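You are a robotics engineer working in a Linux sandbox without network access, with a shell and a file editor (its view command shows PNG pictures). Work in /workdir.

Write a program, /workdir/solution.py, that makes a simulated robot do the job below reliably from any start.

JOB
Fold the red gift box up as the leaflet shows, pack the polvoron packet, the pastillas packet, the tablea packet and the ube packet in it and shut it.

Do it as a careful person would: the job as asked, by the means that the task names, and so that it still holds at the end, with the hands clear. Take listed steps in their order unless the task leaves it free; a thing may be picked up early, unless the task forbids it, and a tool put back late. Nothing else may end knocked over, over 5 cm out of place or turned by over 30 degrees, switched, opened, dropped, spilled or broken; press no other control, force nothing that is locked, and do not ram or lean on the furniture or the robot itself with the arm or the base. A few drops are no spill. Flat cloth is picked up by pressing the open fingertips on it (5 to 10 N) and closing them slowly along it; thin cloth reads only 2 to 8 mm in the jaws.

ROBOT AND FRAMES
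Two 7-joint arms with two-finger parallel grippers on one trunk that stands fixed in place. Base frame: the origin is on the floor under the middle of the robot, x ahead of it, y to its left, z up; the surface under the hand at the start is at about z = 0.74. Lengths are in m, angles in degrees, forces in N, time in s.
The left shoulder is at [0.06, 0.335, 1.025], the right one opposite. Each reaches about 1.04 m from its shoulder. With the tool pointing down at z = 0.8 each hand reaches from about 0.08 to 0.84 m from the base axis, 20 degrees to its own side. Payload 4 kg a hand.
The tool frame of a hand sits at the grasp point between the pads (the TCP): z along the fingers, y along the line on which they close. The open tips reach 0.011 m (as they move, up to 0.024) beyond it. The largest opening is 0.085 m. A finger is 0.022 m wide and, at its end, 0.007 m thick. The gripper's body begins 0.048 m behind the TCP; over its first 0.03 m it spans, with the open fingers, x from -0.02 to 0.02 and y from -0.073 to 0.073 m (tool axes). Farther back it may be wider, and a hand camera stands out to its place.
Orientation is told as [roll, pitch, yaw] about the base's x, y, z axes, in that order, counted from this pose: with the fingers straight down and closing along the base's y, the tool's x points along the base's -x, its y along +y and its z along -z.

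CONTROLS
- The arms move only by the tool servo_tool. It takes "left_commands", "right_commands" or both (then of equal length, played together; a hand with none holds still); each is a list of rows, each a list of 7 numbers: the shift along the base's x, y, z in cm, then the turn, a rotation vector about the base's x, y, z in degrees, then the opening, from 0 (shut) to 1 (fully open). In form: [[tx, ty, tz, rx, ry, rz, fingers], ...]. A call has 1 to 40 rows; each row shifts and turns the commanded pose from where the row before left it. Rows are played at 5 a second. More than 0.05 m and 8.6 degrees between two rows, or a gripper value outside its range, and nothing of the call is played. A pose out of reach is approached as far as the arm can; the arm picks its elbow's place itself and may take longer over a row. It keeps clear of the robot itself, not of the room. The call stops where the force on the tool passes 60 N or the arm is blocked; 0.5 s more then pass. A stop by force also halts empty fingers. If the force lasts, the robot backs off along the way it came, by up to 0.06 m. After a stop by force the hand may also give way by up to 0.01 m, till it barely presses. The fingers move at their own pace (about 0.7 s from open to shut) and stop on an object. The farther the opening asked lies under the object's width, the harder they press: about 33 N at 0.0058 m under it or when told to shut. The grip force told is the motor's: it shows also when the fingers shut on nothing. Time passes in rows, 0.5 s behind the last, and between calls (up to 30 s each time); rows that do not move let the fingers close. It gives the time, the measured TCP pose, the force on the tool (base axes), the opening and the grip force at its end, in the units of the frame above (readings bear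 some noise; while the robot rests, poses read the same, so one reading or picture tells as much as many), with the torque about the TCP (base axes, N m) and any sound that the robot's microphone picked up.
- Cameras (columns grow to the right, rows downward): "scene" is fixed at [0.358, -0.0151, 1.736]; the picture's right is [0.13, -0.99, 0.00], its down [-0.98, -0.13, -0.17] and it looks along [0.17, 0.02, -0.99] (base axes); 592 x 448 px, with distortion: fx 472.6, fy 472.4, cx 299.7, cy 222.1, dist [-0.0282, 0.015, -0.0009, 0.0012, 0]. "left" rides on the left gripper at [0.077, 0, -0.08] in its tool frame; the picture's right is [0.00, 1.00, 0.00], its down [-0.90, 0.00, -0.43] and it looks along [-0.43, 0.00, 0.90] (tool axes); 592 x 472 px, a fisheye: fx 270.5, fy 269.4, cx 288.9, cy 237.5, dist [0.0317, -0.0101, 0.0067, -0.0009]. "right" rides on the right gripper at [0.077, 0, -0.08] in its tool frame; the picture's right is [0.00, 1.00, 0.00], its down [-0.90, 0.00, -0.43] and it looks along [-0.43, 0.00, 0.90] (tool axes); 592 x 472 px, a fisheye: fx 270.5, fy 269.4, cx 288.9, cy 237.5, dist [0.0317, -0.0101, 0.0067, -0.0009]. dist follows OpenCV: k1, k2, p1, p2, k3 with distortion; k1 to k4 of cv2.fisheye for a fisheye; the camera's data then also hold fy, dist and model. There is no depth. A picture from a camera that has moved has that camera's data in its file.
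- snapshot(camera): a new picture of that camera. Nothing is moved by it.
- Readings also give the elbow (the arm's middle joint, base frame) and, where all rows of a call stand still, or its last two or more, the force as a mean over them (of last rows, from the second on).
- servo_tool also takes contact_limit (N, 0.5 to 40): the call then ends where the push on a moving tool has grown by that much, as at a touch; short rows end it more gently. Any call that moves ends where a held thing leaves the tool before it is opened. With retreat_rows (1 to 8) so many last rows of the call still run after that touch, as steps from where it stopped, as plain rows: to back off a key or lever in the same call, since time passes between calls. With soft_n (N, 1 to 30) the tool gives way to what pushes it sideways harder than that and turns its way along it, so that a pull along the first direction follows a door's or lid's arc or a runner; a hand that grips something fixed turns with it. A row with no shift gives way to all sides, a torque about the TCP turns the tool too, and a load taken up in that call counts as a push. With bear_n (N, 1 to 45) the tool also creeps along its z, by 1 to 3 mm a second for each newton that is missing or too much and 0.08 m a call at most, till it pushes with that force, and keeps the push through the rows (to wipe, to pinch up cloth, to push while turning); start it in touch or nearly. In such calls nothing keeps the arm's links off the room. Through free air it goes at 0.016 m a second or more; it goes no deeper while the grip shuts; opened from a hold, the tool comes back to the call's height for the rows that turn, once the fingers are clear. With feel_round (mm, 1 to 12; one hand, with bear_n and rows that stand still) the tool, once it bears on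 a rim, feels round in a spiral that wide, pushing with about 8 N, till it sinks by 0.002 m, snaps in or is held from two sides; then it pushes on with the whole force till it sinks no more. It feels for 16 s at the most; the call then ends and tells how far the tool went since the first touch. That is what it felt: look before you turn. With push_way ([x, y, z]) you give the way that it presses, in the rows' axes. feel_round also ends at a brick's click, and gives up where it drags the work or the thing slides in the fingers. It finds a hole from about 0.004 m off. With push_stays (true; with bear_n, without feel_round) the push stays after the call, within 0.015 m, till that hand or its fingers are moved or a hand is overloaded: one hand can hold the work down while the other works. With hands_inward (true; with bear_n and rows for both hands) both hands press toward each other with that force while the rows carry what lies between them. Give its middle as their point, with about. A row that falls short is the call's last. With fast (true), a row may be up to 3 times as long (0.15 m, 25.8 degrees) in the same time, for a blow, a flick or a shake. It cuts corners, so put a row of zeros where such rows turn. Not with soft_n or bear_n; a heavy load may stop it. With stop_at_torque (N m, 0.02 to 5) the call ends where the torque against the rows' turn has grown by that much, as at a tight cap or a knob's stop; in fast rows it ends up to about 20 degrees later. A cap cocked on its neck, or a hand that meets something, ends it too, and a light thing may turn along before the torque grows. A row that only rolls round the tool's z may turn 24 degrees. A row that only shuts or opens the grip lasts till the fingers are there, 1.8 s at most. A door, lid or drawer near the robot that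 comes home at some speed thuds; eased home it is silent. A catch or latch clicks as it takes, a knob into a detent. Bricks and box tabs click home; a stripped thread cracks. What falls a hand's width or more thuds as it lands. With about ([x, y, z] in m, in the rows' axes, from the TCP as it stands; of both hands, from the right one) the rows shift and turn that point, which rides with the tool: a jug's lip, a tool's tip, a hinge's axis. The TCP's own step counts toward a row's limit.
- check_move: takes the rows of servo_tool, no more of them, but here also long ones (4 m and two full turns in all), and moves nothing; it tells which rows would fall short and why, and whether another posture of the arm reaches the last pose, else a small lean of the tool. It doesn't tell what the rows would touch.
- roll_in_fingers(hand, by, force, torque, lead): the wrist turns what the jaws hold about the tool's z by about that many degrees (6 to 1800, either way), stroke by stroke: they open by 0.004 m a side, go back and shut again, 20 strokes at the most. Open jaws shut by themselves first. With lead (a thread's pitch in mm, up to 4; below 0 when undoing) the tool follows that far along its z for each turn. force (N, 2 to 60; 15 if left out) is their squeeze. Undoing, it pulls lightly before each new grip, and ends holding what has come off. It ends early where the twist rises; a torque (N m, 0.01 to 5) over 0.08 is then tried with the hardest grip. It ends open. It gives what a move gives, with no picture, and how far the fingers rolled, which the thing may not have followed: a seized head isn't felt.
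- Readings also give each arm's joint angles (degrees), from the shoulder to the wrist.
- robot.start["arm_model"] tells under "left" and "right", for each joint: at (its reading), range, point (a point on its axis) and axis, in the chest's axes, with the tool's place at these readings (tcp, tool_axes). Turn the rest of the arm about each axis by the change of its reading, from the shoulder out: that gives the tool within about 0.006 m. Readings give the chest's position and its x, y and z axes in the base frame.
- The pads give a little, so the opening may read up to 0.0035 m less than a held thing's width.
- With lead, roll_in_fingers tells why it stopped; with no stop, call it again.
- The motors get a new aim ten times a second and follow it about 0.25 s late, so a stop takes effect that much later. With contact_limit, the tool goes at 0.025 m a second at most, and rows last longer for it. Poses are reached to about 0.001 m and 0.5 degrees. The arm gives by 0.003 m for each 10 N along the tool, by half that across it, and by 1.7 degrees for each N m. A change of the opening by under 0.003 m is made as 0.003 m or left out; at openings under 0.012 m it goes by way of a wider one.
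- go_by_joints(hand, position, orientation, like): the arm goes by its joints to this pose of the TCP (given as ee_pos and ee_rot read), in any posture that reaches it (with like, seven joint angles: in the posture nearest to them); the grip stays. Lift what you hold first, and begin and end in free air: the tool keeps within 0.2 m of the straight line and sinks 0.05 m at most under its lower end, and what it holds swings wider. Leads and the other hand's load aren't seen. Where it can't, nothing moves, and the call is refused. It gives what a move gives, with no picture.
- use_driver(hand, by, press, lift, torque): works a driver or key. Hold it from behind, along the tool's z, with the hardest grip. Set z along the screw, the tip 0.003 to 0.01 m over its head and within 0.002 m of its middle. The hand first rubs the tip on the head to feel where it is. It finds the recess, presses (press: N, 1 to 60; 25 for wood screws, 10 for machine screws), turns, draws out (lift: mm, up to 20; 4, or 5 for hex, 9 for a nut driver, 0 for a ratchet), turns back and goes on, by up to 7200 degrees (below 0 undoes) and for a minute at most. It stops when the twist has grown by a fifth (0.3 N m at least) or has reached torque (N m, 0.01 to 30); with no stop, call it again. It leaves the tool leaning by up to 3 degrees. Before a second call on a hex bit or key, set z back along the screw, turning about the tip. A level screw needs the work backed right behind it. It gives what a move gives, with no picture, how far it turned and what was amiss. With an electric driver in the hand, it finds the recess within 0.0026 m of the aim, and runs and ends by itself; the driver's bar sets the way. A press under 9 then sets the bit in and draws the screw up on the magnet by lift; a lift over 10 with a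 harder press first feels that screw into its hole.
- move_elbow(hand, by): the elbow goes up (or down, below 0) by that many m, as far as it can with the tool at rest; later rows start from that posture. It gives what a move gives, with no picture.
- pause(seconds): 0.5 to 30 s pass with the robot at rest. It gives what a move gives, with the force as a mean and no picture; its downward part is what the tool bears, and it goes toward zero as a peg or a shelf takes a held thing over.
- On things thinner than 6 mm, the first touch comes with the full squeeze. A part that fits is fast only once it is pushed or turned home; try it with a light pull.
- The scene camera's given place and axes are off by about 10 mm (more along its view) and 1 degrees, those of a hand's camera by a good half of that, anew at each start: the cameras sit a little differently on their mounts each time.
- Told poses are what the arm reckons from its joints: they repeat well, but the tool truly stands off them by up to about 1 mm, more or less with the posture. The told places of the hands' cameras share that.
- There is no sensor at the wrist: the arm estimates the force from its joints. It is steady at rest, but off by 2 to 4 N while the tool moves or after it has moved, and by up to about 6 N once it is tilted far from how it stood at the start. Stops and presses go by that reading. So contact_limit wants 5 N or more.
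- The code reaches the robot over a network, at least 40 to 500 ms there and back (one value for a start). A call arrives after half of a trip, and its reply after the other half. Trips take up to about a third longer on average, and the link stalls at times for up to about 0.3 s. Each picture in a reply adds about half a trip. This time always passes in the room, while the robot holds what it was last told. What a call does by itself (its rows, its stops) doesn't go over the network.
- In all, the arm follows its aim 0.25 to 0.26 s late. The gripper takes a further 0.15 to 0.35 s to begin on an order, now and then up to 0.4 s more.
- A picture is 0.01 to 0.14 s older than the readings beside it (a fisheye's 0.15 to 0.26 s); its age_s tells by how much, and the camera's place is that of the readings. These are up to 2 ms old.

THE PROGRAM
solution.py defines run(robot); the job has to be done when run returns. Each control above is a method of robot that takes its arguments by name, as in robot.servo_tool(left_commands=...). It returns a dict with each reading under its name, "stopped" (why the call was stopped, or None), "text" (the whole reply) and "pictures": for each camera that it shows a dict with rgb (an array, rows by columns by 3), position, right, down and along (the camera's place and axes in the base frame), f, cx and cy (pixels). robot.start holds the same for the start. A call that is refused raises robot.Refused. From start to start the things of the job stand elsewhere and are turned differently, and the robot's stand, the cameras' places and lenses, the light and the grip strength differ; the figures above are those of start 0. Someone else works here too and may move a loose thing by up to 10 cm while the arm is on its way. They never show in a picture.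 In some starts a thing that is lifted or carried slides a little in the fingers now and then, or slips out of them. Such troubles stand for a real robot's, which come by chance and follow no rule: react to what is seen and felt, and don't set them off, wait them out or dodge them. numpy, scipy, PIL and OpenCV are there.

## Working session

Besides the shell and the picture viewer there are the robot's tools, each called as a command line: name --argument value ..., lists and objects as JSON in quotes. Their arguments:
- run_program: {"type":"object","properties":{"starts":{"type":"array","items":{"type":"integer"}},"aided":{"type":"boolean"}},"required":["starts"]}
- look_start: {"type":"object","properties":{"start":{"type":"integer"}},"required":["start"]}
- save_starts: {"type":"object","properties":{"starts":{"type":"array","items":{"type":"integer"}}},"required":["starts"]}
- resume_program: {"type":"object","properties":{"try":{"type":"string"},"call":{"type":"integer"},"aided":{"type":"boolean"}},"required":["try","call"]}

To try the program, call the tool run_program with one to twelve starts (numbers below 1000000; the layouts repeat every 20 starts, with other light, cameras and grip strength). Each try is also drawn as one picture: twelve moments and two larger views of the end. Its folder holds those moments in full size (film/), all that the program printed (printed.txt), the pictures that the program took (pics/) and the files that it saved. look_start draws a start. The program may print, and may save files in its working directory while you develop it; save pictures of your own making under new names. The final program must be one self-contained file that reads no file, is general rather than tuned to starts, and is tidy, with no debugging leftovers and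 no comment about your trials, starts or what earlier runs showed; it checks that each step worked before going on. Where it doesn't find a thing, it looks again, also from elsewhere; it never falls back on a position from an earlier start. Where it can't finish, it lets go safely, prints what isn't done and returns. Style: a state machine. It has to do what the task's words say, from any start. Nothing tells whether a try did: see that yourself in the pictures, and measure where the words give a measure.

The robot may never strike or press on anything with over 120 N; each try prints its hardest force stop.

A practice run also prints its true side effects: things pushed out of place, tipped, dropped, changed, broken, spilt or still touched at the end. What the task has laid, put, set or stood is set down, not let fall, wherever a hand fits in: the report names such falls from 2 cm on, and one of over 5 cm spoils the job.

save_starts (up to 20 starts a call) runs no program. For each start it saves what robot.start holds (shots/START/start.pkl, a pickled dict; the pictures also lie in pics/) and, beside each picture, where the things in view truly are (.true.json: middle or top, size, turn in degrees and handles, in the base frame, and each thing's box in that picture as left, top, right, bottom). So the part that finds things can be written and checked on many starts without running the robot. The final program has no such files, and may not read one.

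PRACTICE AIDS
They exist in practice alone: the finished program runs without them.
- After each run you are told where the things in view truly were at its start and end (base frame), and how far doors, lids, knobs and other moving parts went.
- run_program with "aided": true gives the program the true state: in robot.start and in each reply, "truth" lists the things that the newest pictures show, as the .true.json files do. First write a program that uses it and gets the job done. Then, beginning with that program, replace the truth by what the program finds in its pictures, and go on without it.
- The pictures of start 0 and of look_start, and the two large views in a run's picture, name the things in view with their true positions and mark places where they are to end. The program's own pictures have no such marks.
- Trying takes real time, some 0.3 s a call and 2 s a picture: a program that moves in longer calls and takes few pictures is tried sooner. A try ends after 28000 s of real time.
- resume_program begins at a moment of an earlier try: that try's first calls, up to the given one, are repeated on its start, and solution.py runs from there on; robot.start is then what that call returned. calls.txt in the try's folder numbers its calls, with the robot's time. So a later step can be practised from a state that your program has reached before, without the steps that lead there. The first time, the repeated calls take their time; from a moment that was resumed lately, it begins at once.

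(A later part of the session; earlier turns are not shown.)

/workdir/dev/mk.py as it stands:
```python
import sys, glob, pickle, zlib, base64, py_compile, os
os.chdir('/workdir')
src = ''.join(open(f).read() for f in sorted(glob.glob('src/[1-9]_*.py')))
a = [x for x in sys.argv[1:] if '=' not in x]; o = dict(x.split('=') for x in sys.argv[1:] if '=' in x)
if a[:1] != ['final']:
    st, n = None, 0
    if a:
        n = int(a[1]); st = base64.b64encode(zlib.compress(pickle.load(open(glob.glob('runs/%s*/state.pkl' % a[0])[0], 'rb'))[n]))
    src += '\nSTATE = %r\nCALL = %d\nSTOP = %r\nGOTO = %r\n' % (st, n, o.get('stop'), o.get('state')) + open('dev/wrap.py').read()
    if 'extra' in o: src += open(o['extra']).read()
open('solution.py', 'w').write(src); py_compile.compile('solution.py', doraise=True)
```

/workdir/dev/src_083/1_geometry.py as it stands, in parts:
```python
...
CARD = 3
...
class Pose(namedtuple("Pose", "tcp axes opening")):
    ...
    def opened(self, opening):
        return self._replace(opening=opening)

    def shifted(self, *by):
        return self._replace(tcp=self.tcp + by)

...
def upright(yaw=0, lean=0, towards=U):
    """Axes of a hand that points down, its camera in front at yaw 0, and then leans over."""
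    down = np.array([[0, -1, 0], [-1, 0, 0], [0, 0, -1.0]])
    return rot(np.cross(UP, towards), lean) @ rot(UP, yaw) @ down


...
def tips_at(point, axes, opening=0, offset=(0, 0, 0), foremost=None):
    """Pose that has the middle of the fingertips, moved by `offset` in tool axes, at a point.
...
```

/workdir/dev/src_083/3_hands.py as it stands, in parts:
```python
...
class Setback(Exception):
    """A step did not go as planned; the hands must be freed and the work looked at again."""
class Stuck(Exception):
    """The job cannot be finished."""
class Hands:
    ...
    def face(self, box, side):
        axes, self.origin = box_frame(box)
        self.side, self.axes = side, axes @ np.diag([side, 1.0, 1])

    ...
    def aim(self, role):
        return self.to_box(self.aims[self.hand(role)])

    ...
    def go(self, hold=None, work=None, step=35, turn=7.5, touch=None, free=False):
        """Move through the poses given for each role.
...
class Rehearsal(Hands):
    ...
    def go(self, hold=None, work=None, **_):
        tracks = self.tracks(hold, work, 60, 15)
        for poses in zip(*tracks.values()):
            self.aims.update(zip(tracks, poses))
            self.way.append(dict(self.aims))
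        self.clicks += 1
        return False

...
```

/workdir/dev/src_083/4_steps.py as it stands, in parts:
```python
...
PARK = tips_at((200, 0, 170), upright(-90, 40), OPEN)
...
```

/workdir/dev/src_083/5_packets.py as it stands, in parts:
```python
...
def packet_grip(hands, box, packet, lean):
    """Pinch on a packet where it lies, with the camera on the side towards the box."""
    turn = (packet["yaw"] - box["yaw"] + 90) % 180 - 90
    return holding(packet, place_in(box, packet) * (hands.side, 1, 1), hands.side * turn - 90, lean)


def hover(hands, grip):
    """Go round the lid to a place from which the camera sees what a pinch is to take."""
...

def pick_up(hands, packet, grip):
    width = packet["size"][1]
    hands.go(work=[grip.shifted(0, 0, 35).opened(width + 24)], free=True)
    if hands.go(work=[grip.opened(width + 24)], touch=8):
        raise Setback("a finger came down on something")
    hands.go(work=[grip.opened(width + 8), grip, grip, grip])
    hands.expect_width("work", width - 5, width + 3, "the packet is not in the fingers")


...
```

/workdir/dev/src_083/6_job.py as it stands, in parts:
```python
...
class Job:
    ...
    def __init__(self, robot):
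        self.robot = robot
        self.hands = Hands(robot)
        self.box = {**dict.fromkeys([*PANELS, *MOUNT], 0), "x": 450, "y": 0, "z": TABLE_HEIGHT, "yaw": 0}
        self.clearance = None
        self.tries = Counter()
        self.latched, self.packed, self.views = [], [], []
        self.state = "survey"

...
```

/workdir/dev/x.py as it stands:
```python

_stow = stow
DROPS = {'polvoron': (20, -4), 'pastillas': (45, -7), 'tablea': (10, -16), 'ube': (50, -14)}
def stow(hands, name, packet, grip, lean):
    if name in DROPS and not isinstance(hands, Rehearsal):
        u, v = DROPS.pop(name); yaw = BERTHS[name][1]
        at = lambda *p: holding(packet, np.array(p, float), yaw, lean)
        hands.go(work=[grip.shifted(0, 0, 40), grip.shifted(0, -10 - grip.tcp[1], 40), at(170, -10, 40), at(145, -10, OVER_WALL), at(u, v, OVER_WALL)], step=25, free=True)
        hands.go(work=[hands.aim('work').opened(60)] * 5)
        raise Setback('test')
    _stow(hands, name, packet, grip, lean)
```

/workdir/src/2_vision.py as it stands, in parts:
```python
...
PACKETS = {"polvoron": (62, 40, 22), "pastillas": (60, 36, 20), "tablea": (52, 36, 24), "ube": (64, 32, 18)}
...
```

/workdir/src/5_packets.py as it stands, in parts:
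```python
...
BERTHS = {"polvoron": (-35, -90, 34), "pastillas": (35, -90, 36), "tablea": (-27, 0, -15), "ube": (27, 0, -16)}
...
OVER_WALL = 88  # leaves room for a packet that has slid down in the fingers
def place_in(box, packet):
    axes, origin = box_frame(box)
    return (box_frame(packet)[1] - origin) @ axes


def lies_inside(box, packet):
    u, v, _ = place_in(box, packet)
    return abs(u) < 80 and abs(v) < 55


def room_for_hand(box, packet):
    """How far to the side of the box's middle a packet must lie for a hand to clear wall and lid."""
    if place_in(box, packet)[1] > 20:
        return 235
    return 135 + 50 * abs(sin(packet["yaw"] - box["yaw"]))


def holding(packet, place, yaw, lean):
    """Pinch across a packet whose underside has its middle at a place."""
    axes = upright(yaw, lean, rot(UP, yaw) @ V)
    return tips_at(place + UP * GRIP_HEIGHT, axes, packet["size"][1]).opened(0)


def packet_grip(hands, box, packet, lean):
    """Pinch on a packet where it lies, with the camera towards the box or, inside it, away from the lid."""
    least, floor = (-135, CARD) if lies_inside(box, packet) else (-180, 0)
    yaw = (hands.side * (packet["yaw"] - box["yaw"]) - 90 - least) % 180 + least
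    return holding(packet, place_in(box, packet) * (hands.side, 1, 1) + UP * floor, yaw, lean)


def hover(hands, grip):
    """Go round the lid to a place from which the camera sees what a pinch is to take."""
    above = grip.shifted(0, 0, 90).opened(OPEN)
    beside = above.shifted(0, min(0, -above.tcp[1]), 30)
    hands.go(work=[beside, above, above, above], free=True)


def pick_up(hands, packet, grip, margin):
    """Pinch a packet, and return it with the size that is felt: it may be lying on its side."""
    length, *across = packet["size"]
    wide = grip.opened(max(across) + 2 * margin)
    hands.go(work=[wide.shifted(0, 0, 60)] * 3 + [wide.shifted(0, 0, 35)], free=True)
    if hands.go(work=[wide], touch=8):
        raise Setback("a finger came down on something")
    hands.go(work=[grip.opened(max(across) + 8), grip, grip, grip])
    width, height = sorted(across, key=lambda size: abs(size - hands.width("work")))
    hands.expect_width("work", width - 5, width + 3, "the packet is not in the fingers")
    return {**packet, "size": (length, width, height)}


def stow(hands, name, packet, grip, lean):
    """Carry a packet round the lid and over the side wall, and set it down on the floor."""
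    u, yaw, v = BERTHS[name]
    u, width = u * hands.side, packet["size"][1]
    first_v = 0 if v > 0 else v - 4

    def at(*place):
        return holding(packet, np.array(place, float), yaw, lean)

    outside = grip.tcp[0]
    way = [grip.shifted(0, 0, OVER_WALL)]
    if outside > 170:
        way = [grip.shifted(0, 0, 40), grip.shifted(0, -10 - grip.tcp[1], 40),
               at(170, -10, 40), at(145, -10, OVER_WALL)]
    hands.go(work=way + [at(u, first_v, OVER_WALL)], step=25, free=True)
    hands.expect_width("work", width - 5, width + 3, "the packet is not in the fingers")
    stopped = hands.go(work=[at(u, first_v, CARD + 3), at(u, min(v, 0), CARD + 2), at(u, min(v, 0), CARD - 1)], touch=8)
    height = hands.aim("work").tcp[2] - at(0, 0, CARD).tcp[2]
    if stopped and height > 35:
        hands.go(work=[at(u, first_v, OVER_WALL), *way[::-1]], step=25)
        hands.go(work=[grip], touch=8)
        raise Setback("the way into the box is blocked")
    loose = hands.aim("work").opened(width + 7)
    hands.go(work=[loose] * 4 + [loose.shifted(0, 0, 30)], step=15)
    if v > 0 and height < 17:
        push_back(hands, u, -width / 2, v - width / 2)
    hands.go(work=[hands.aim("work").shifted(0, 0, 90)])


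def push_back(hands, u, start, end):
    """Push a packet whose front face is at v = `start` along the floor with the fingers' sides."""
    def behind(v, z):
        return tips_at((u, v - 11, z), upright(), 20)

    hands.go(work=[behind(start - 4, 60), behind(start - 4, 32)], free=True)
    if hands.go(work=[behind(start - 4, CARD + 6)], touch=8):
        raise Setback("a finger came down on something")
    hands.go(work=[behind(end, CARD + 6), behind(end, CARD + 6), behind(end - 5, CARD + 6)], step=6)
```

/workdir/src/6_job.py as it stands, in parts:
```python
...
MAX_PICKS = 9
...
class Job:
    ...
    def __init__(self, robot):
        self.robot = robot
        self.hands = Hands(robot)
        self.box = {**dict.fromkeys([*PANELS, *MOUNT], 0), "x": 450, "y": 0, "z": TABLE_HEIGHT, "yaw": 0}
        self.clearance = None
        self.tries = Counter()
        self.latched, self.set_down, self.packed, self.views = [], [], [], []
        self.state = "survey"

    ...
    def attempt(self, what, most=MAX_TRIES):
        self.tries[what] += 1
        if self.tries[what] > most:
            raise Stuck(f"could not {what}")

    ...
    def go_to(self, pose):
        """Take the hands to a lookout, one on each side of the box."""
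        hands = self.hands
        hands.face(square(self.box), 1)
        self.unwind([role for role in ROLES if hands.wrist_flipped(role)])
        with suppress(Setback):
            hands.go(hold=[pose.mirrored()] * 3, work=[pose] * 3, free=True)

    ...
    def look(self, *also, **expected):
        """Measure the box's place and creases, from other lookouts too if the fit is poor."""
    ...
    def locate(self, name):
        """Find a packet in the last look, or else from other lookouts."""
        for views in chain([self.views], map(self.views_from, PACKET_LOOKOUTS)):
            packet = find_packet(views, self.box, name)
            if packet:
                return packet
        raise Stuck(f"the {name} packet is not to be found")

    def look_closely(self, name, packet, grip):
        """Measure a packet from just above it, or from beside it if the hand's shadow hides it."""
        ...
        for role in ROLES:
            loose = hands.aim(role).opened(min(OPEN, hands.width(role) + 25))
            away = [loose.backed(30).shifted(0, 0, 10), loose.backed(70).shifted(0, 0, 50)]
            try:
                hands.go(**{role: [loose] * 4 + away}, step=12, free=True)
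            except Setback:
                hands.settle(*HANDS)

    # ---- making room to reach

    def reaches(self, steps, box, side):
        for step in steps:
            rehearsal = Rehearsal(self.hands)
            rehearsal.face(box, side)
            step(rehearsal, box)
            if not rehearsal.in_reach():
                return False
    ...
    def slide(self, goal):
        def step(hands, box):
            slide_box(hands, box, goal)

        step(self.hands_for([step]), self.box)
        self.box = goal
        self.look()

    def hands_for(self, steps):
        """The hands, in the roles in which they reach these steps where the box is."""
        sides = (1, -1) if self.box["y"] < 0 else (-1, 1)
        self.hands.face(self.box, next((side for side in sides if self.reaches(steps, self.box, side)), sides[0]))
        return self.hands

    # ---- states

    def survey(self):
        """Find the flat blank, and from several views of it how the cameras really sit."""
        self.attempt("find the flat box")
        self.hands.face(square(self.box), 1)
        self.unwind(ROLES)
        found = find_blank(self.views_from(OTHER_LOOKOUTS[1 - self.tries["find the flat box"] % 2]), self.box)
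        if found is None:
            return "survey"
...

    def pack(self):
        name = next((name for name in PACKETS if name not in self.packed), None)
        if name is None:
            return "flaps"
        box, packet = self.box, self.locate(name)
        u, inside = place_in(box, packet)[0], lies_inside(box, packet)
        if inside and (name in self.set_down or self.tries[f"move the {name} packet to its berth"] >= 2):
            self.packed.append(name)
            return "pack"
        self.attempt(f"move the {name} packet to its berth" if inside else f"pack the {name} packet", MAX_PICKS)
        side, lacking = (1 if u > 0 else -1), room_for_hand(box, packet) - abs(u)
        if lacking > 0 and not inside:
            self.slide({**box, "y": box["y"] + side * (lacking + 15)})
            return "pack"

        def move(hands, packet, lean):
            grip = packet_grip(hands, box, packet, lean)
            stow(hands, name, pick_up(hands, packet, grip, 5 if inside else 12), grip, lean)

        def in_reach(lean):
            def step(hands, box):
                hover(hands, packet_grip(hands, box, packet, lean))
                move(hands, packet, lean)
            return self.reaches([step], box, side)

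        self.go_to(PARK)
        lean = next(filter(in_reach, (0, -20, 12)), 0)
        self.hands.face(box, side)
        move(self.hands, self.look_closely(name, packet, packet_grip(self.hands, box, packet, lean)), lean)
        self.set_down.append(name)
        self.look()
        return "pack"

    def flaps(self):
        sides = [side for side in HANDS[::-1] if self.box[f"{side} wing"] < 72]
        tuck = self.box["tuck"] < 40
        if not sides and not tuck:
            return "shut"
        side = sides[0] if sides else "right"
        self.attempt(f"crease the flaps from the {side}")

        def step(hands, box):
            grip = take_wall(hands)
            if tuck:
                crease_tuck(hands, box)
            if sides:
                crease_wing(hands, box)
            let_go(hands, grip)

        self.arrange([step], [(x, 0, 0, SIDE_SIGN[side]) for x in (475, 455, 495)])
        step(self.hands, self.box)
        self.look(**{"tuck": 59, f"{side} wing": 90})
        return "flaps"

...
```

```bash
cd /workdir; python3 - <<'E'
p='src/5_packets.py'; s=open(p).read()
s=s.replace('''def lies_inside(box, packet):
    u, v, _ = place_in(box, packet)
    return abs(u) < 80 and abs(v) < 55


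''','')
a=s.index('    """Pinch on a packet where it lies'); b=s.index('def hover')
s=s[:a]+'''    """Pinch on a packet where it lies, with the camera on the side towards the box."""
    turn = (packet["yaw"] - box["yaw"] + 90) % 180 - 90
    return holding(packet, place_in(box, packet) * (hands.side, 1, 1), hands.side * turn - 90, lean)


'''+s[b:]
s=s.replace('def pick_up(hands, packet, grip, margin):','def pick_up(hands, packet, grip):')
s=s.replace('''    wide = grip.opened(max(across) + 2 * margin)
    hands.go(work=[wide.shifted(0, 0, 60)] * 3 + [wide.shifted(0, 0, 35)], free=True)
''','''    wide = grip.opened(max(across) + 24)
    hands.go(work=[wide.shifted(0, 0, 35)], free=True)
''')
s=s.replace('''    hands.go(work=[behind(end, CARD + 6), behind(end, CARD + 6), behind(end - 5, CARD + 6)], step=6)
''','''    hands.go(work=[behind(end, CARD + 6), behind(end, CARD + 6), behind(end - 5, CARD + 6)], step=6)


def clear_front(hands, name, u):
    """Push a packet that has come to lie in the middle of the box to the back wall."""
    u = min(abs(u), 40)
    hands.go(work=[tips_at((u, -30, 130), upright(), 20)] * 2, free=True)
    push_back(hands, u, -26, BERTHS[name][2] - PACKETS[name][1] / 2)
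    hands.go(work=[hands.aim("work").shifted(0, 0, 90)])
''')
open(p,'w').write(s)
p='src/6_job.py'; s=open(p).read()
a=s.index('    def pack(self):'); b=s.index('    def flaps(self):')
s=s[:a]+'''    def pack(self):
        name = next((name for name in PACKETS if name not in self.packed), None)
        if name is None:
            return "flaps"
        hands, box, packet = self.hands, self.box, self.locate(name)
        u, v, _ = place_in(box, packet)
        side = 1 if u > 0 else -1
        if abs(u) < 80 and abs(v) < 55:
            self.packed.append(name)
            if v < 15 < BERTHS[name][2]:
                self.go_to(PARK)
                hands.face(box, side)
                clear_front(hands, name, u)
                self.look()
            return "pack"
        self.attempt(f"pack the {name} packet", MAX_PICKS)
        lacking = room_for_hand(box, packet) - abs(u)
        if lacking > 0:
            self.slide({**box, "y": box["y"] + side * (lacking + 15)})
            return "pack"

        def in_reach(lean):
            def step(hands, box):
                grip = packet_grip(hands, box, packet, lean)
                hover(hands, grip)
                stow(hands, name, pick_up(hands, packet, grip), grip, lean)
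            return self.reaches([step], box, side)

        self.go_to(PARK)
        lean = next(filter(in_reach, (0, -20, 12)), 0)
        hands.face(box, side)
        packet = self.look_closely(name, packet, packet_grip(hands, box, packet, lean))
        grip = packet_grip(hands, box, packet, lean)
        packet = pick_up(hands, packet, grip)
        stow(hands, name, packet, grip, lean)
        self.look()
        return "pack"

'''+s[b:]
s=s.replace("self.latched, self.set_down, self.packed, self.views = [], [], [], []","self.latched, self.packed, self.views = [], [], []")
open(p,'w').write(s)
E
sed -i "s/^DROPS = .*/DROPS = {'polvoron': (5, -2), 'tablea': (20, -16)}/" dev/x.py
python3 dev/mk.py 083_start57 208 extra=dev/x.py
```

```text
(no output)
```

resume_program --try "083_start57" --call 208 --aided true

```text
start 57: the program ran to its end; ended at 880 s after 211 calls; force stops 0; side effects: gift polvoron was dropped, not set down; gift tablea was dropped, not set down; polvoron packet was let fall 9 cm into its place; tablea packet was let fall 5 cm into its place; picture: runs/088_start57/film.png
truly, at the start (base frame, m): red gift box middle [0.359, 0.045, 0.741], turned -113.0 degrees; polvoron packet middle [0.333, 0.332, 0.751], turned -94.0 degrees; red gift box inside top [0.362, 0.044, 0.743], turned -113.0 degrees; pastillas packet middle [0.478, 0.337, 0.75], turned -81.0 degrees; tablea packet middle [0.352, -0.267, 0.752], turned -83.0 degrees; ube packet middle [0.51, -0.28, 0.749], turned -107.0 degrees; red gift box right lid wing middle [0.483, -0.123, 0.741], turned to 0.0 degrees (shut 90.0, open 0.0); red gift box right back ear middle [0.395, -0.097, 0.741], turned to 0.0 degrees (shut 90.0, open 0.0); red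 gift box left inner wall middle [0.435, 0.224, 0.741], turned to 0.0 degrees (shut 90.0, open 0.0); red gift box left wall top middle [0.422, 0.192, 0.741], turned to 0.0 degrees (shut 90.0, open 0.0); red gift box right wall top middle [0.296, -0.102, 0.741], turned to 0.0 degrees (shut 90.0, open 0.0); red gift box left outer wall middle [0.408, 0.16, 0.741], turned to -0.0 degrees (shut 90.0, open 0.0); red gift box right outer wall middle [0.31, -0.07, 0.741], turned to -0.0 degrees (shut 90.0, open 0.0); red gift box right inner wall middle [0.282, -0.133, 0.741], turned to 0.0 degrees (shut 90.0, open 0.0); red gift box lid middle [0.524, -0.025, 0.741], turned to -0.0 degrees (shut 90.0, open 0.0); red gift box back wall middle [0.442, 0.009, 0.741], turned to -0.0 degrees (shut 90.0, open 0.0)
truly, at the end (base frame, m): red gift box middle [0.491, 0.006, 0.741], turned -90.0 degrees; polvoron packet middle [0.526, 0.009, 0.754], turned -89.0 degrees; red gift box inside top [0.495, 0.006, 0.743], turned -90.0 degrees; pastillas packet middle [0.473, -0.025, 0.761], turned -97.0 degrees; tablea packet middle [0.479, -0.015, 0.791], turned 1.0 degrees; ube packet middle [0.473, -0.2, 0.749], turned -92.0 degrees; red gift box left lid wing middle [0.569, 0.111, 0.86], turned to -1.2 degrees (shut 90.0, open 0.0); red gift box right lid wing middle [0.569, -0.1, 0.86], turned to -0.6 degrees (shut 90.0, open 0.0); red gift box left wall top middle [0.491, 0.096, 0.805], turned to 89.0 degrees (shut 90.0, open 0.0); red gift box right wall top middle [0.491, -0.085, 0.805], turned to 87.4 degrees (shut 90.0, open 0.0); red gift box tuck flap middle [0.595, 0.006, 0.94], turned to -0.0 degrees (shut 90.0, open 0.0); red gift box left outer wall middle [0.491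, 0.099, 0.773], turned to 89.6 degrees (shut 90.0, open 0.0); red gift box right outer wall middle [0.491, -0.088, 0.773], turned to 89.6 degrees (shut 90.0, open 0.0); red gift box left inner wall middle [0.491, 0.092, 0.774], turned to 90.3 degrees (shut 90.0, open 0.0); red gift box right inner wall middle [0.491, -0.081, 0.774], turned to 91.9 degrees (shut 90.0, open 0.0); red gift box left back ear middle [0.524, 0.096, 0.772], turned to 89.5 degrees (shut 90.0, open 0.0)
truly, parts that move: red gift box right lid wing turns from 90 (shut) to 0 (open) degrees: 0 at the start, -0.6 to 0 on the way, -0.6 at the end; red gift box right back ear turns from 90 (shut) to 0 (open) degrees: 0 at the start, 0 to 89.5 on the way, 89.5 at the end; red gift box left inner wall turns from 90 (shut) to 0 (open) degrees: 0 at the start, 0 to 90.3 on the way, 90.3 at the end; red gift box left wall top turns from 90 (shut) to 0 (open) degrees: 0 at the start, 0 to 89 on the way, 89 at the end; red gift box right wall top turns from 90 (shut) to 0 (open) degrees: 0 at the start, 0 to 87.4 on the way, 87.4 at the end; red gift box left outer wall turns from 90 (shut) to 0 (open) degrees: -0 at the start, -0 to 89.6 on the way, 89.6 at the end; red gift box right outer wall turns from 90 (shut) to 0 (open) degrees: -0 at the start, -0 to 89.6 on the way, 89.6 at the end; red gift box right inner wall turns from 90 (shut) to 0 (open) degrees: 0 at the start, 0 to 91.9 on the way, 91.9 at the end
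pack: test
pack: a finger came down on something
pack: test
pack: the way into the box is blocked
pack: the way into the box is blocked
pack: the way into the box is blocked
pack: the way into the box is blocked
pack: the way into the box is blocked
pack: the way into the box is blocked
pack: the way into the box is blocked
pack: the packet is not in the fingers
pack: the way into the box is blocked
Not finished: could not pack the ube packet; stopped at the step 'pack'.
```

```bash
cd /workdir; sed -n '1,/flaps/p' runs/088_start57/log.txt | grep -v -e 'go_to' -e check -e 'fit wrong' -e let_go -e '^== [0-9]' -e None -e hover -e pick_up | sed 's/ j[-0-9,]*//; s/ box([-0-9 ]*)//; s/the force on the tool.*//' | cut -c1-150 | head -70; tail -2 runs/088_start57/log.txt
```

```text
find polvoron (333 330 -4) uv(-328 -155) (62, 40, 22) err(-0.4 -1.6 0)
find polvoron (334 331 -3) uv(-329 -154) (62, 40, 22) err(0.8 -1.0 1)
219 stow:1574  L(5 -2 120) F(1 -0 -4) w40 pol(4 -2 99 y-89 t0) 
220 stow:1575  L(5 -2 120) F(0 -0 -3) w60 pol(4 -2 14 y-89 t0) 
== SETBACK test
find polvoron (490 4 4) uv(-0 -0) (62, 40, 22) err(1.2 -3.9 3)
227 clear_front:1142  L(0 -31 154) F(-2 -1 -0) w20  
228 push_back:1133  L(-0 -41 56) F(-1 -0 1) w20  
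229 push_back:1134  L(-0 -41 34) F(0 -1 0) w20  
230 push_back:1136  L(0 -1 34) F(1 -2 0) w20 RBE 90 pol(4 35 14 y-89 t0) 
231 clear_front:1144  L(0 -2 123) F(0 -0 -1) w20  
find pastillas (479 336 4) uv(-332 -11) (60, 36, 20) err(0.7 -1.4 -5)
find pastillas (477 337 7) uv(-333 -13) (60, 36, 20) err(-1.5 -0.0 -2)
242 stow:1113  L(-35 -0 120) F(-0 -0 -1) w36 pas(-34 1 97 y-90 t0) 
243 stow:1115  L(-35 -1 57) F(1 1 -0) w36 pas(-35 1 35 y-90 t0) stopped in row 3 (left hand): 
244 stow:1122  L(-35 0 88) F(0 -1 -1) w43 pas(-30 -20 21 y-97 t90) 
245 stow:1125  L(-35 -0 177) F(1 -0 -1) w43  
find pastillas (470 -32 -11) uv(37 -22) (60, 20, 36) err(-2.0 -6.3 -4)
250 clear_front:1142  R(37 -31 154) F(1 -2 -2) w20  
251 push_back:1133  R(37 -40 63) F(4 -3 17) w21  
252 push_back:1134  R(37 -40 63) F(1 -1 0) w10  stopped in row 1 (right hand): 
== SETBACK a finger came down on something
find tablea (352 -270 2) uv(273 -142) (52, 36, 24) err(0.5 -2.5 -5)
find tablea (352 -267 7) uv(271 -142) (52, 36, 24) err(-0.3 -0.4 0)
265 stow:1574  R(21 -14 121) F(1 -1 -1) w36 tab(21 -15 101 y0 t0) 
266 stow:1575  R(20 -15 120) F(2 -1 -1) w60 tab(20 -15 51 y0 t0) 
== SETBACK test
find tablea (498 -53 -97) uv(57 5) (52, 36, 24) err(20.4 -36.8 -7)
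find ube (510 -280 -18) uv(285 15) (64, 32, 18) err(-0.3 -0.1 -1)
find ube (510 -281 -17) uv(285 15) (64, 32, 18) err(0.1 -0.9 -0)
285 stow:1113  R(27 -21 120) F(2 1 0) w32 ube(26 -21 97 y1 t0) 
286 stow:1115  R(27 -20 95) F(2 -0 3) w32 ube(27 -20 72 y1 t0) stopped in row 2 (right hand): 
287 stow:1118  R(285 16 73) F(2 -0 -1) w32 ube(285 16 49 y-107 t0) 
288 stow:1119  R(286 15 32) F(2 -1 0) w32 ube(286 15 9 y-107 t0) 
== SETBACK the way into the box is blocked
find ube (510 -280 -19) uv(285 15) (64, 32, 18) err(-0.1 0.6 -2)
find ube (511 -281 -17) uv(286 16) (64, 32, 18) err(0.9 -0.5 0)
301 stow:1113  R(28 -21 120) F(1 -0 -1) w32 ube(27 -21 96 y0 t0) 
302 stow:1115  R(27 -21 96) F(1 0 2) w32 ube(26 -21 72 y0 t0) stopped in row 2 (right hand): 
303 stow:1118  R(286 17 72) F(1 -1 -0) w32 ube(286 17 48 y-107 t0) 
304 stow:1119  R(286 17 33) F(2 -0 3) w32 ube(286 17 9 y-107 t0) 
== SETBACK the way into the box is blocked
find ube (511 -280 -18) uv(285 17) (64, 32, 18) err(-0.7 0.7 -1)
find ube (511 -281 -18) uv(286 17) (64, 32, 18) err(-0.8 -0.3 -1)
317 stow:1113  R(27 -21 120) F(2 1 -2) w32 ube(26 -21 97 y1 t0) 
318 stow:1115  R(27 -21 95) F(4 -1 -2) w32 ube(26 -21 72 y1 t0) stopped in row 2 (right hand): 
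319 stow:1118  R(286 18 72) F(2 -1 -0) w32 ube(286 19 49 y-107 t0) 
320 stow:1119  R(286 18 32) F(0 0 0) w32 ube(286 19 9 y-107 t0) 
== SETBACK the way into the box is blocked
find ube (512 -281 -17) uv(286 18) (64, 32, 18) err(-0.6 -0.4 -0)
find ube (513 -282 -16) uv(287 18) (64, 32, 18) err(-0.2 -0.8 1)
333 stow:1113  R(27 -21 120) F(2 1 -3) w32 ube(27 -21 96 y0 t0) 
334 stow:1115  R(27 -20 95) F(2 0 2) w32 ube(26 -21 72 y1 t0) stopped in row 2 (right hand): 
335 stow:1118  R(287 19 72) F(2 -2 -2) w32 ube(287 19 48 y-105 t0) 
336 stow:1119  R(287 19 33) F(0 -0 0) w32 ube(287 19 9 y-105 t0) 
== SETBACK the way into the box is blocked
find ube (514 -281 -17) uv(285 21) (64, 32, 18) err(-0.7 0.0 -2)
find ube (515 -282 -14) uv(287 21) (64, 32, 18) err(0.0 -1.1 1)
349 stow:1113  R(28 -20 120) F(4 0 -1) w32 ube(27 -21 97 y0 t0) 
350 stow:1115  R(27 -19 95) F(2 -2 -0) w32 ube(27 -20 72 y0 t0) stopped in row 2 (right hand): 
351 stow:1118  R(286 20 71) F(2 1 -2) w32 ube(286 20 48 y-104 t0) 
352 stow:1119  R(286 20 32) F(1 -1 1) w32 ube(286 20 9 y-104 t0) 
== SETBACK the way into the box is blocked
find ube (514 -281 -15) uv(285 20) (64, 32, 18) err(0.0 0.5 -1)
find ube (515 -282 -12) uv(287 20) (64, 32, 18) err(0.8 -0.9 2)
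365 stow:1113  R(28 -21 120) F(2 0 -2) w32 ube(28 -20 97 y0 t0) 
366 stow:1115  R(27 -20 95) F(2 1 2) w32 ube(27 -20 72 y0 t0) stopped in row 2 (right hand): 
367 stow:1118  R(287 20 72) F(2 -1 -2) w32 ube(287 20 48 y-102 t0) 
368 stow:1119  R(287 21 32) F(3 -0 1) w32 ube(287 21 9 y-102 t0) 
== SETBACK the way into the box is blocked
== 419 end (493 5 0.4) err(1.6 -1.4 0.4) Lid -16/-17
mount [ 2.55  0.57 -0.25 -0.1   0.03  0.1  -1.95  7.51 -0.87 -0.2  -0.06  0.18] z 739.9
```

```bash
cd /workdir; python3 - <<'E'
p='src/5_packets.py'; s=open(p).read()
s=s.replace('''def stow(hands, name, packet, grip, lean):''','''def stow(hands, berth, packet, grip, lean):''')
s=s.replace('''    u, yaw, v = BERTHS[name]
''','''    u, yaw, v = berth
''')
s=s.replace('''    hands.go(work=[behind(start - 4, 60), behind(start - 4, 32)], free=True)
''','''    hands.go(work=[behind(start - 4, 60), behind(start - 4, 45)], free=True)
''')
s=s.replace('''    """Carry a packet round the lid and over the side wall, and set it down on the floor."""''','''    """Carry a packet round the lid and over the side wall, and set it down in its berth."""''')
open(p,'w').write(s)
p='src/6_job.py'; s=open(p).read()
s=s.replace('''            if v < 15 < BERTHS[name][2]:
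                self.go_to(PARK)
                hands.face(box, side)
                clear_front(hands, name, u)
                self.look()
            return "pack"
''','''            if v < 15 < self.berths[name][2]:
                self.make_room(name, u, side)
            return "pack"
''')
s=s.replace('stow(hands, name, ','stow(hands, self.berths[name], ')
s=s.replace('''        self.latched, self.packed, self.views = [], [], []
''','''        self.latched, self.packed, self.views = [], [], []
        self.berths = dict(BERTHS)
''')
s=s.replace('''    # ---- states
''','''    def make_room(self, name, u, side):
        """A packet that has slipped into the box gets the back row to itself; the ube then lies on top."""
        self.berths["pastillas"] = BERTHS["ube"]
        self.go_to(PARK)
        self.hands.face(self.box, side)
        clear_front(self.hands, name, u)
        self.look()

    # ---- states
''')
s=s.replace("# ---- making room to reach","# ---- making room")
open(p,'w').write(s)
E
cat > dev/x.py <<'E'

_stow = stow
DROPS = {62: (5, -2)}
def stow(hands, berth, packet, grip, lean):
    if packet['size'][0] in DROPS and not isinstance(hands, Rehearsal):
        u, v = DROPS.pop(packet['size'][0]); yaw = berth[1]
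        at = lambda *p: holding(packet, np.array(p, float), yaw, lean)
        hands.go(work=[grip.shifted(0, 0, 40), grip.shifted(0, -10 - grip.tcp[1], 40), at(170, -10, 40), at(145, -10, OVER_WALL), at(u, v, OVER_WALL)], step=25, free=True)
        hands.go(work=[hands.aim('work').opened(60)] * 5)
        raise Setback('test')
    _stow(hands, berth, packet, grip, lean)
E
python3 dev/mk.py 083_start57 208 extra=dev/x.py
```

```text
(no output)
```

resume_program --try "083_start57" --call 208 --aided true

```text
start 57: the program ran to its end; ended at 708 s after 152 calls; force stops 0; side effects: gift polvoron was dropped, not set down; polvoron packet was let fall 8 cm into its place; picture: runs/089_start57/film.png
truly, at the start (base frame, m): red gift box middle [0.359, 0.045, 0.741], turned -113.0 degrees; polvoron packet middle [0.333, 0.332, 0.751], turned -94.0 degrees; red gift box inside top [0.362, 0.044, 0.743], turned -113.0 degrees; pastillas packet middle [0.478, 0.337, 0.75], turned -81.0 degrees; tablea packet middle [0.352, -0.267, 0.752], turned -83.0 degrees; ube packet middle [0.51, -0.28, 0.749], turned -107.0 degrees; red gift box right lid wing middle [0.483, -0.123, 0.741], turned to 0.0 degrees (shut 90.0, open 0.0); red gift box right back ear middle [0.395, -0.097, 0.741], turned to 0.0 degrees (shut 90.0, open 0.0); red gift box left inner wall middle [0.435, 0.224, 0.741], turned to 0.0 degrees (shut 90.0, open 0.0); red gift box left wall top middle [0.422, 0.192, 0.741], turned to 0.0 degrees (shut 90.0, open 0.0); red gift box right wall top middle [0.296, -0.102, 0.741], turned to 0.0 degrees (shut 90.0, open 0.0); red gift box left outer wall middle [0.408, 0.16, 0.741], turned to -0.0 degrees (shut 90.0, open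 0.0); red gift box right outer wall middle [0.31, -0.07, 0.741], turned to -0.0 degrees (shut 90.0, open 0.0); red gift box right inner wall middle [0.282, -0.133, 0.741], turned to 0.0 degrees (shut 90.0, open 0.0); red gift box lid middle [0.524, -0.025, 0.741], turned to -0.0 degrees (shut 90.0, open 0.0); red gift box back wall middle [0.442, 0.009, 0.741], turned to -0.0 degrees (shut 90.0, open 0.0)
truly, at the end (base frame, m): red gift box left wall top middle [0.491, 0.094, 0.805], turned to 88.7 degrees (shut 90.0, open 0.0); red gift box right wall top middle [0.494, -0.086, 0.805], turned to 86.6 degrees (shut 90.0, open 0.0); red gift box left outer wall middle [0.491, 0.098, 0.773], turned to 89.6 degrees (shut 90.0, open 0.0); red gift box right outer wall middle [0.494, -0.089, 0.773], turned to 89.6 degrees (shut 90.0, open 0.0); red gift box left lid wing middle [0.491, 0.086, 0.779], turned to 91.2 degrees (shut 90.0, open 0.0); red gift box left inner wall middle [0.491, 0.091, 0.774], turned to 90.7 degrees (shut 90.0, open 0.0); red gift box right lid wing middle [0.495, -0.077, 0.779], turned to 91.4 degrees (shut 90.0, open 0.0); red gift box right inner wall middle [0.494, -0.082, 0.774], turned to 92.8 degrees (shut 90.0, open 0.0); red gift box lid middle [0.493, 0.004, 0.802], turned to 91.1 degrees (shut 90.0, open 0.0); red gift box back wall middle [0.551, 0.005, 0.773], turned to 91.2 degrees (shut 90.0, open 0.0); red gift box front wall middle [0.433, 0.003, 0.773], turned to 89.2 degrees (shut 90.0, open 0.0); box leaflet middle [0.778, 0.023, 0.873], turned -93.0 degrees
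truly, parts that move: red gift box right lid wing turns from 90 (shut) to 0 (open) degrees: 0 at the start, -0.6 to 164.6 on the way, 91.4 at the end; red gift box right back ear turns from 90 (shut) to 0 (open) degrees: 0 at the start, 0 to 89.6 on the way, 89.5 at the end; red gift box left inner wall turns from 90 (shut) to 0 (open) degrees: 0 at the start, 0 to 91.4 on the way, 90.7 at the end; red gift box left wall top turns from 90 (shut) to 0 (open) degrees: 0 at the start, 0 to 89.1 on the way, 88.7 at the end; red gift box right wall top turns from 90 (shut) to 0 (open) degrees: 0 at the start, 0 to 87.4 on the way, 86.6 at the end; red gift box left outer wall turns from 90 (shut) to 0 (open) degrees: -0 at the start, -0 to 89.9 on the way, 89.6 at the end; red gift box right outer wall turns from 90 (shut) to 0 (open) degrees: -0 at the start, -0 to 89.8 on the way, 89.6 at the end; red gift box right inner wall turns from 90 (shut) to 0 (open) degrees: 0 at the start, 0 to 93.1 on the way, 92.8 at the end
pack: test
pack: the packet is not in the fingers
The box is folded, packed and shut.
```

```bash
cd /workdir; sed -n '1,/flaps/p' runs/089_start57/log.txt | grep -v -e 'go_to' -e check -e 'fit wrong' -e let_go -e '^== [0-9]' -e None -e hover -e pick_up | sed 's/ j[-0-9,]*//; s/ box([-0-9 ]*)//; s/the force on the tool.*//' | cut -c1-150 | head -36; tail -2 runs/089_start57/log.txt
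```

```text
find polvoron (333 330 -4) uv(-328 -155) (62, 40, 22) err(-0.4 -1.6 0)
find polvoron (333 332 -3) uv(-329 -154) (62, 40, 22) err(0.4 -0.4 1)
219 stow:1580  L(5 -1 119) F(2 -0 -2) w40 pol(5 -1 98 y-90 t0) 
220 stow:1581  L(5 -1 119) F(0 -0 -1) w60 pol(5 -1 14 y-84 t0) heard: thud
== SETBACK test
find polvoron (491 4 7) uv(-1 1) (62, 40, 22) err(1.3 -4.6 1)
227 clear_front:1142  L(1 -30 155) F(0 -1 -0) w20  
228 push_back:1133  L(1 -41 69) F(-0 -0 0) w20  
229 push_back:1134  L(1 -41 33) F(-1 1 0) w20  
230 push_back:1136  L(1 -2 34) F(2 0 -1) w20 pol(5 36 14 y-89 t0) 
231 clear_front:1144  L(1 -2 123) F(1 -0 -1) w20  
find pastillas (480 336 3) uv(-332 -11) (60, 36, 20) err(1.9 -1.5 -6)
find pastillas (476 337 8) uv(-333 -15) (60, 36, 20) err(-1.6 -0.2 -1)
242 stow:1113  L(-27 -21 119) F(0 -0 -2) w36 pas(-27 -20 98 y-179 t0) 
243 stow:1115  L(-28 -16 35) F(0 -1 0) w36 pas(-27 -15 13 y-179 t0) pol(5 35 14 y-87 t0) 
244 stow:1122  L(-27 -15 65) F(0 -0 -2) w43  
245 stow:1125  L(-27 -15 155) F(1 0 0) w43  
find pastillas (476 -31 -91) uv(35 -18) (60, 36, 20) err(-2.6 -7.9 -2)
find tablea (352 -269 2) uv(272 -143) (52, 36, 24) err(0.5 -2.3 -5)
find tablea (352 -267 7) uv(271 -144) (52, 36, 24) err(-0.4 -0.4 -0)
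== SETBACK the packet is not in the fingers
find tablea (312 -183 5) uv(186 -183) (52, 36, 24) err(-0.1 -0.3 1)
find tablea (312 -184 4) uv(186 -183) (52, 36, 24) err(0.2 -0.9 -0)
268 stow:1113  R(-28 -18 120) F(4 0 -2) w36 tab(-28 -20 100 y0 t0) 
269 stow:1115  R(-26 -15 35) F(1 -1 0) w36 tab(-26 -17 15 y1 t0) 
270 stow:1122  R(-26 -16 64) F(2 -0 -2) w43  
271 stow:1125  R(-26 -16 154) F(2 -1 -1) w43  
find tablea (481 31 -88) uv(-27 -13) (52, 36, 24) err(4.2 1.4 1)
find ube (510 -280 -18) uv(285 14) (64, 32, 18) err(-0.3 -0.1 -1)
find ube (510 -281 -18) uv(285 14) (64, 32, 18) err(-0.2 -0.5 -1)
291 stow:1113  R(27 -19 121) F(3 1 -0) w32 ube(26 -19 96 y0 t0) 
292 stow:1115  R(27 -21 56) F(1 -0 1) w32 ube(26 -20 32 y1 t0) stopped in row 3 (right hand): 
293 stow:1122  R(27 -20 87) F(2 1 -1) w39  
294 stow:1125  R(27 -20 177) F(0 -0 -3) w39  
find ube (477 -1 -87) uv(5 -17) (64, 32, 18) err(2.8 20.9 2)
== 360 end (493 3 1.3) err(0.8 -1.5 0.3) Lid 90/91 T 89/88 LWg 77/91 RWg 68/91
mount [ 2.55  0.57 -0.25 -0.1   0.03  0.1  -1.95  7.51 -0.87 -0.2  -0.06  0.18] z 739.9
```

```bash
cd /workdir; python3 - <<'E'
p='src/6_job.py'; s=open(p).read()
s=s.replace('''        """Find a packet in the last look, or else from other lookouts."""
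''','''        """Find a packet in the last look, or else from other lookouts.

        One that the hand has set down in the box may be hidden there: that gives None.
        """
''')
s=s.replace('''        raise Stuck(f"the {name} packet is not to be found")
''','''        if name not in self.set_down:
            raise Stuck(f"the {name} packet is not to be found")
        return None
''')
s=s.replace('''        u, v, _ = place_in(box, packet)
        side = 1 if u > 0 else -1
        if abs(u) < 80''','''        if packet is None:
            self.packed.append(name)
            return "pack"
        u, v, _ = place_in(box, packet)
        side = 1 if u > 0 else -1
        if abs(u) < 80''')
s=s.replace('''        stow(hands, self.berths[name], packet, grip, lean)
        self.look()''','''        stow(hands, self.berths[name], packet, grip, lean)
        self.set_down.append(name)
        self.look()''')
s=s.replace("self.latched, self.packed, self.views = [], [], []","self.latched, self.set_down, self.packed, self.views = [], [], [], []")
open(p,'w').write(s)
E
sed -n '/def pack/,/def flaps/p' src/6_job.py; python3 dev/mk.py
```

```text
    def pack(self):
        name = next((name for name in PACKETS if name not in self.packed), None)
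        if name is None:
            return "flaps"
        hands, box, packet = self.hands, self.box, self.locate(name)
        if packet is None:
            self.packed.append(name)
            return "pack"
        u, v, _ = place_in(box, packet)
        side = 1 if u > 0 else -1
        if abs(u) < 80 and abs(v) < 55:
            self.packed.append(name)
            if v < 15 < self.berths[name][2]:
                self.make_room(name, u, side)
            return "pack"
        self.attempt(f"pack the {name} packet", MAX_PICKS)
        lacking = room_for_hand(box, packet) - abs(u)
        if lacking > 0:
            self.slide({**box, "y": box["y"] + side * (lacking + 15)})
            return "pack"

        def in_reach(lean):
            def step(hands, box):
                grip = packet_grip(hands, box, packet, lean)
                hover(hands, grip)
                stow(hands, self.berths[name], pick_up(hands, packet, grip), grip, lean)
            return self.reaches([step], box, side)

        self.go_to(PARK)
        lean = next(filter(in_reach, (0, -20, 12)), 0)
        hands.face(box, side)
        packet = self.look_closely(name, packet, packet_grip(hands, box, packet, lean))
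        grip = packet_grip(hands, box, packet, lean)
        packet = pick_up(hands, packet, grip)
        stow(hands, self.berths[name], packet, grip, lean)
        self.set_down.append(name)
        self.look()
        return "pack"

    def flaps(self):
```

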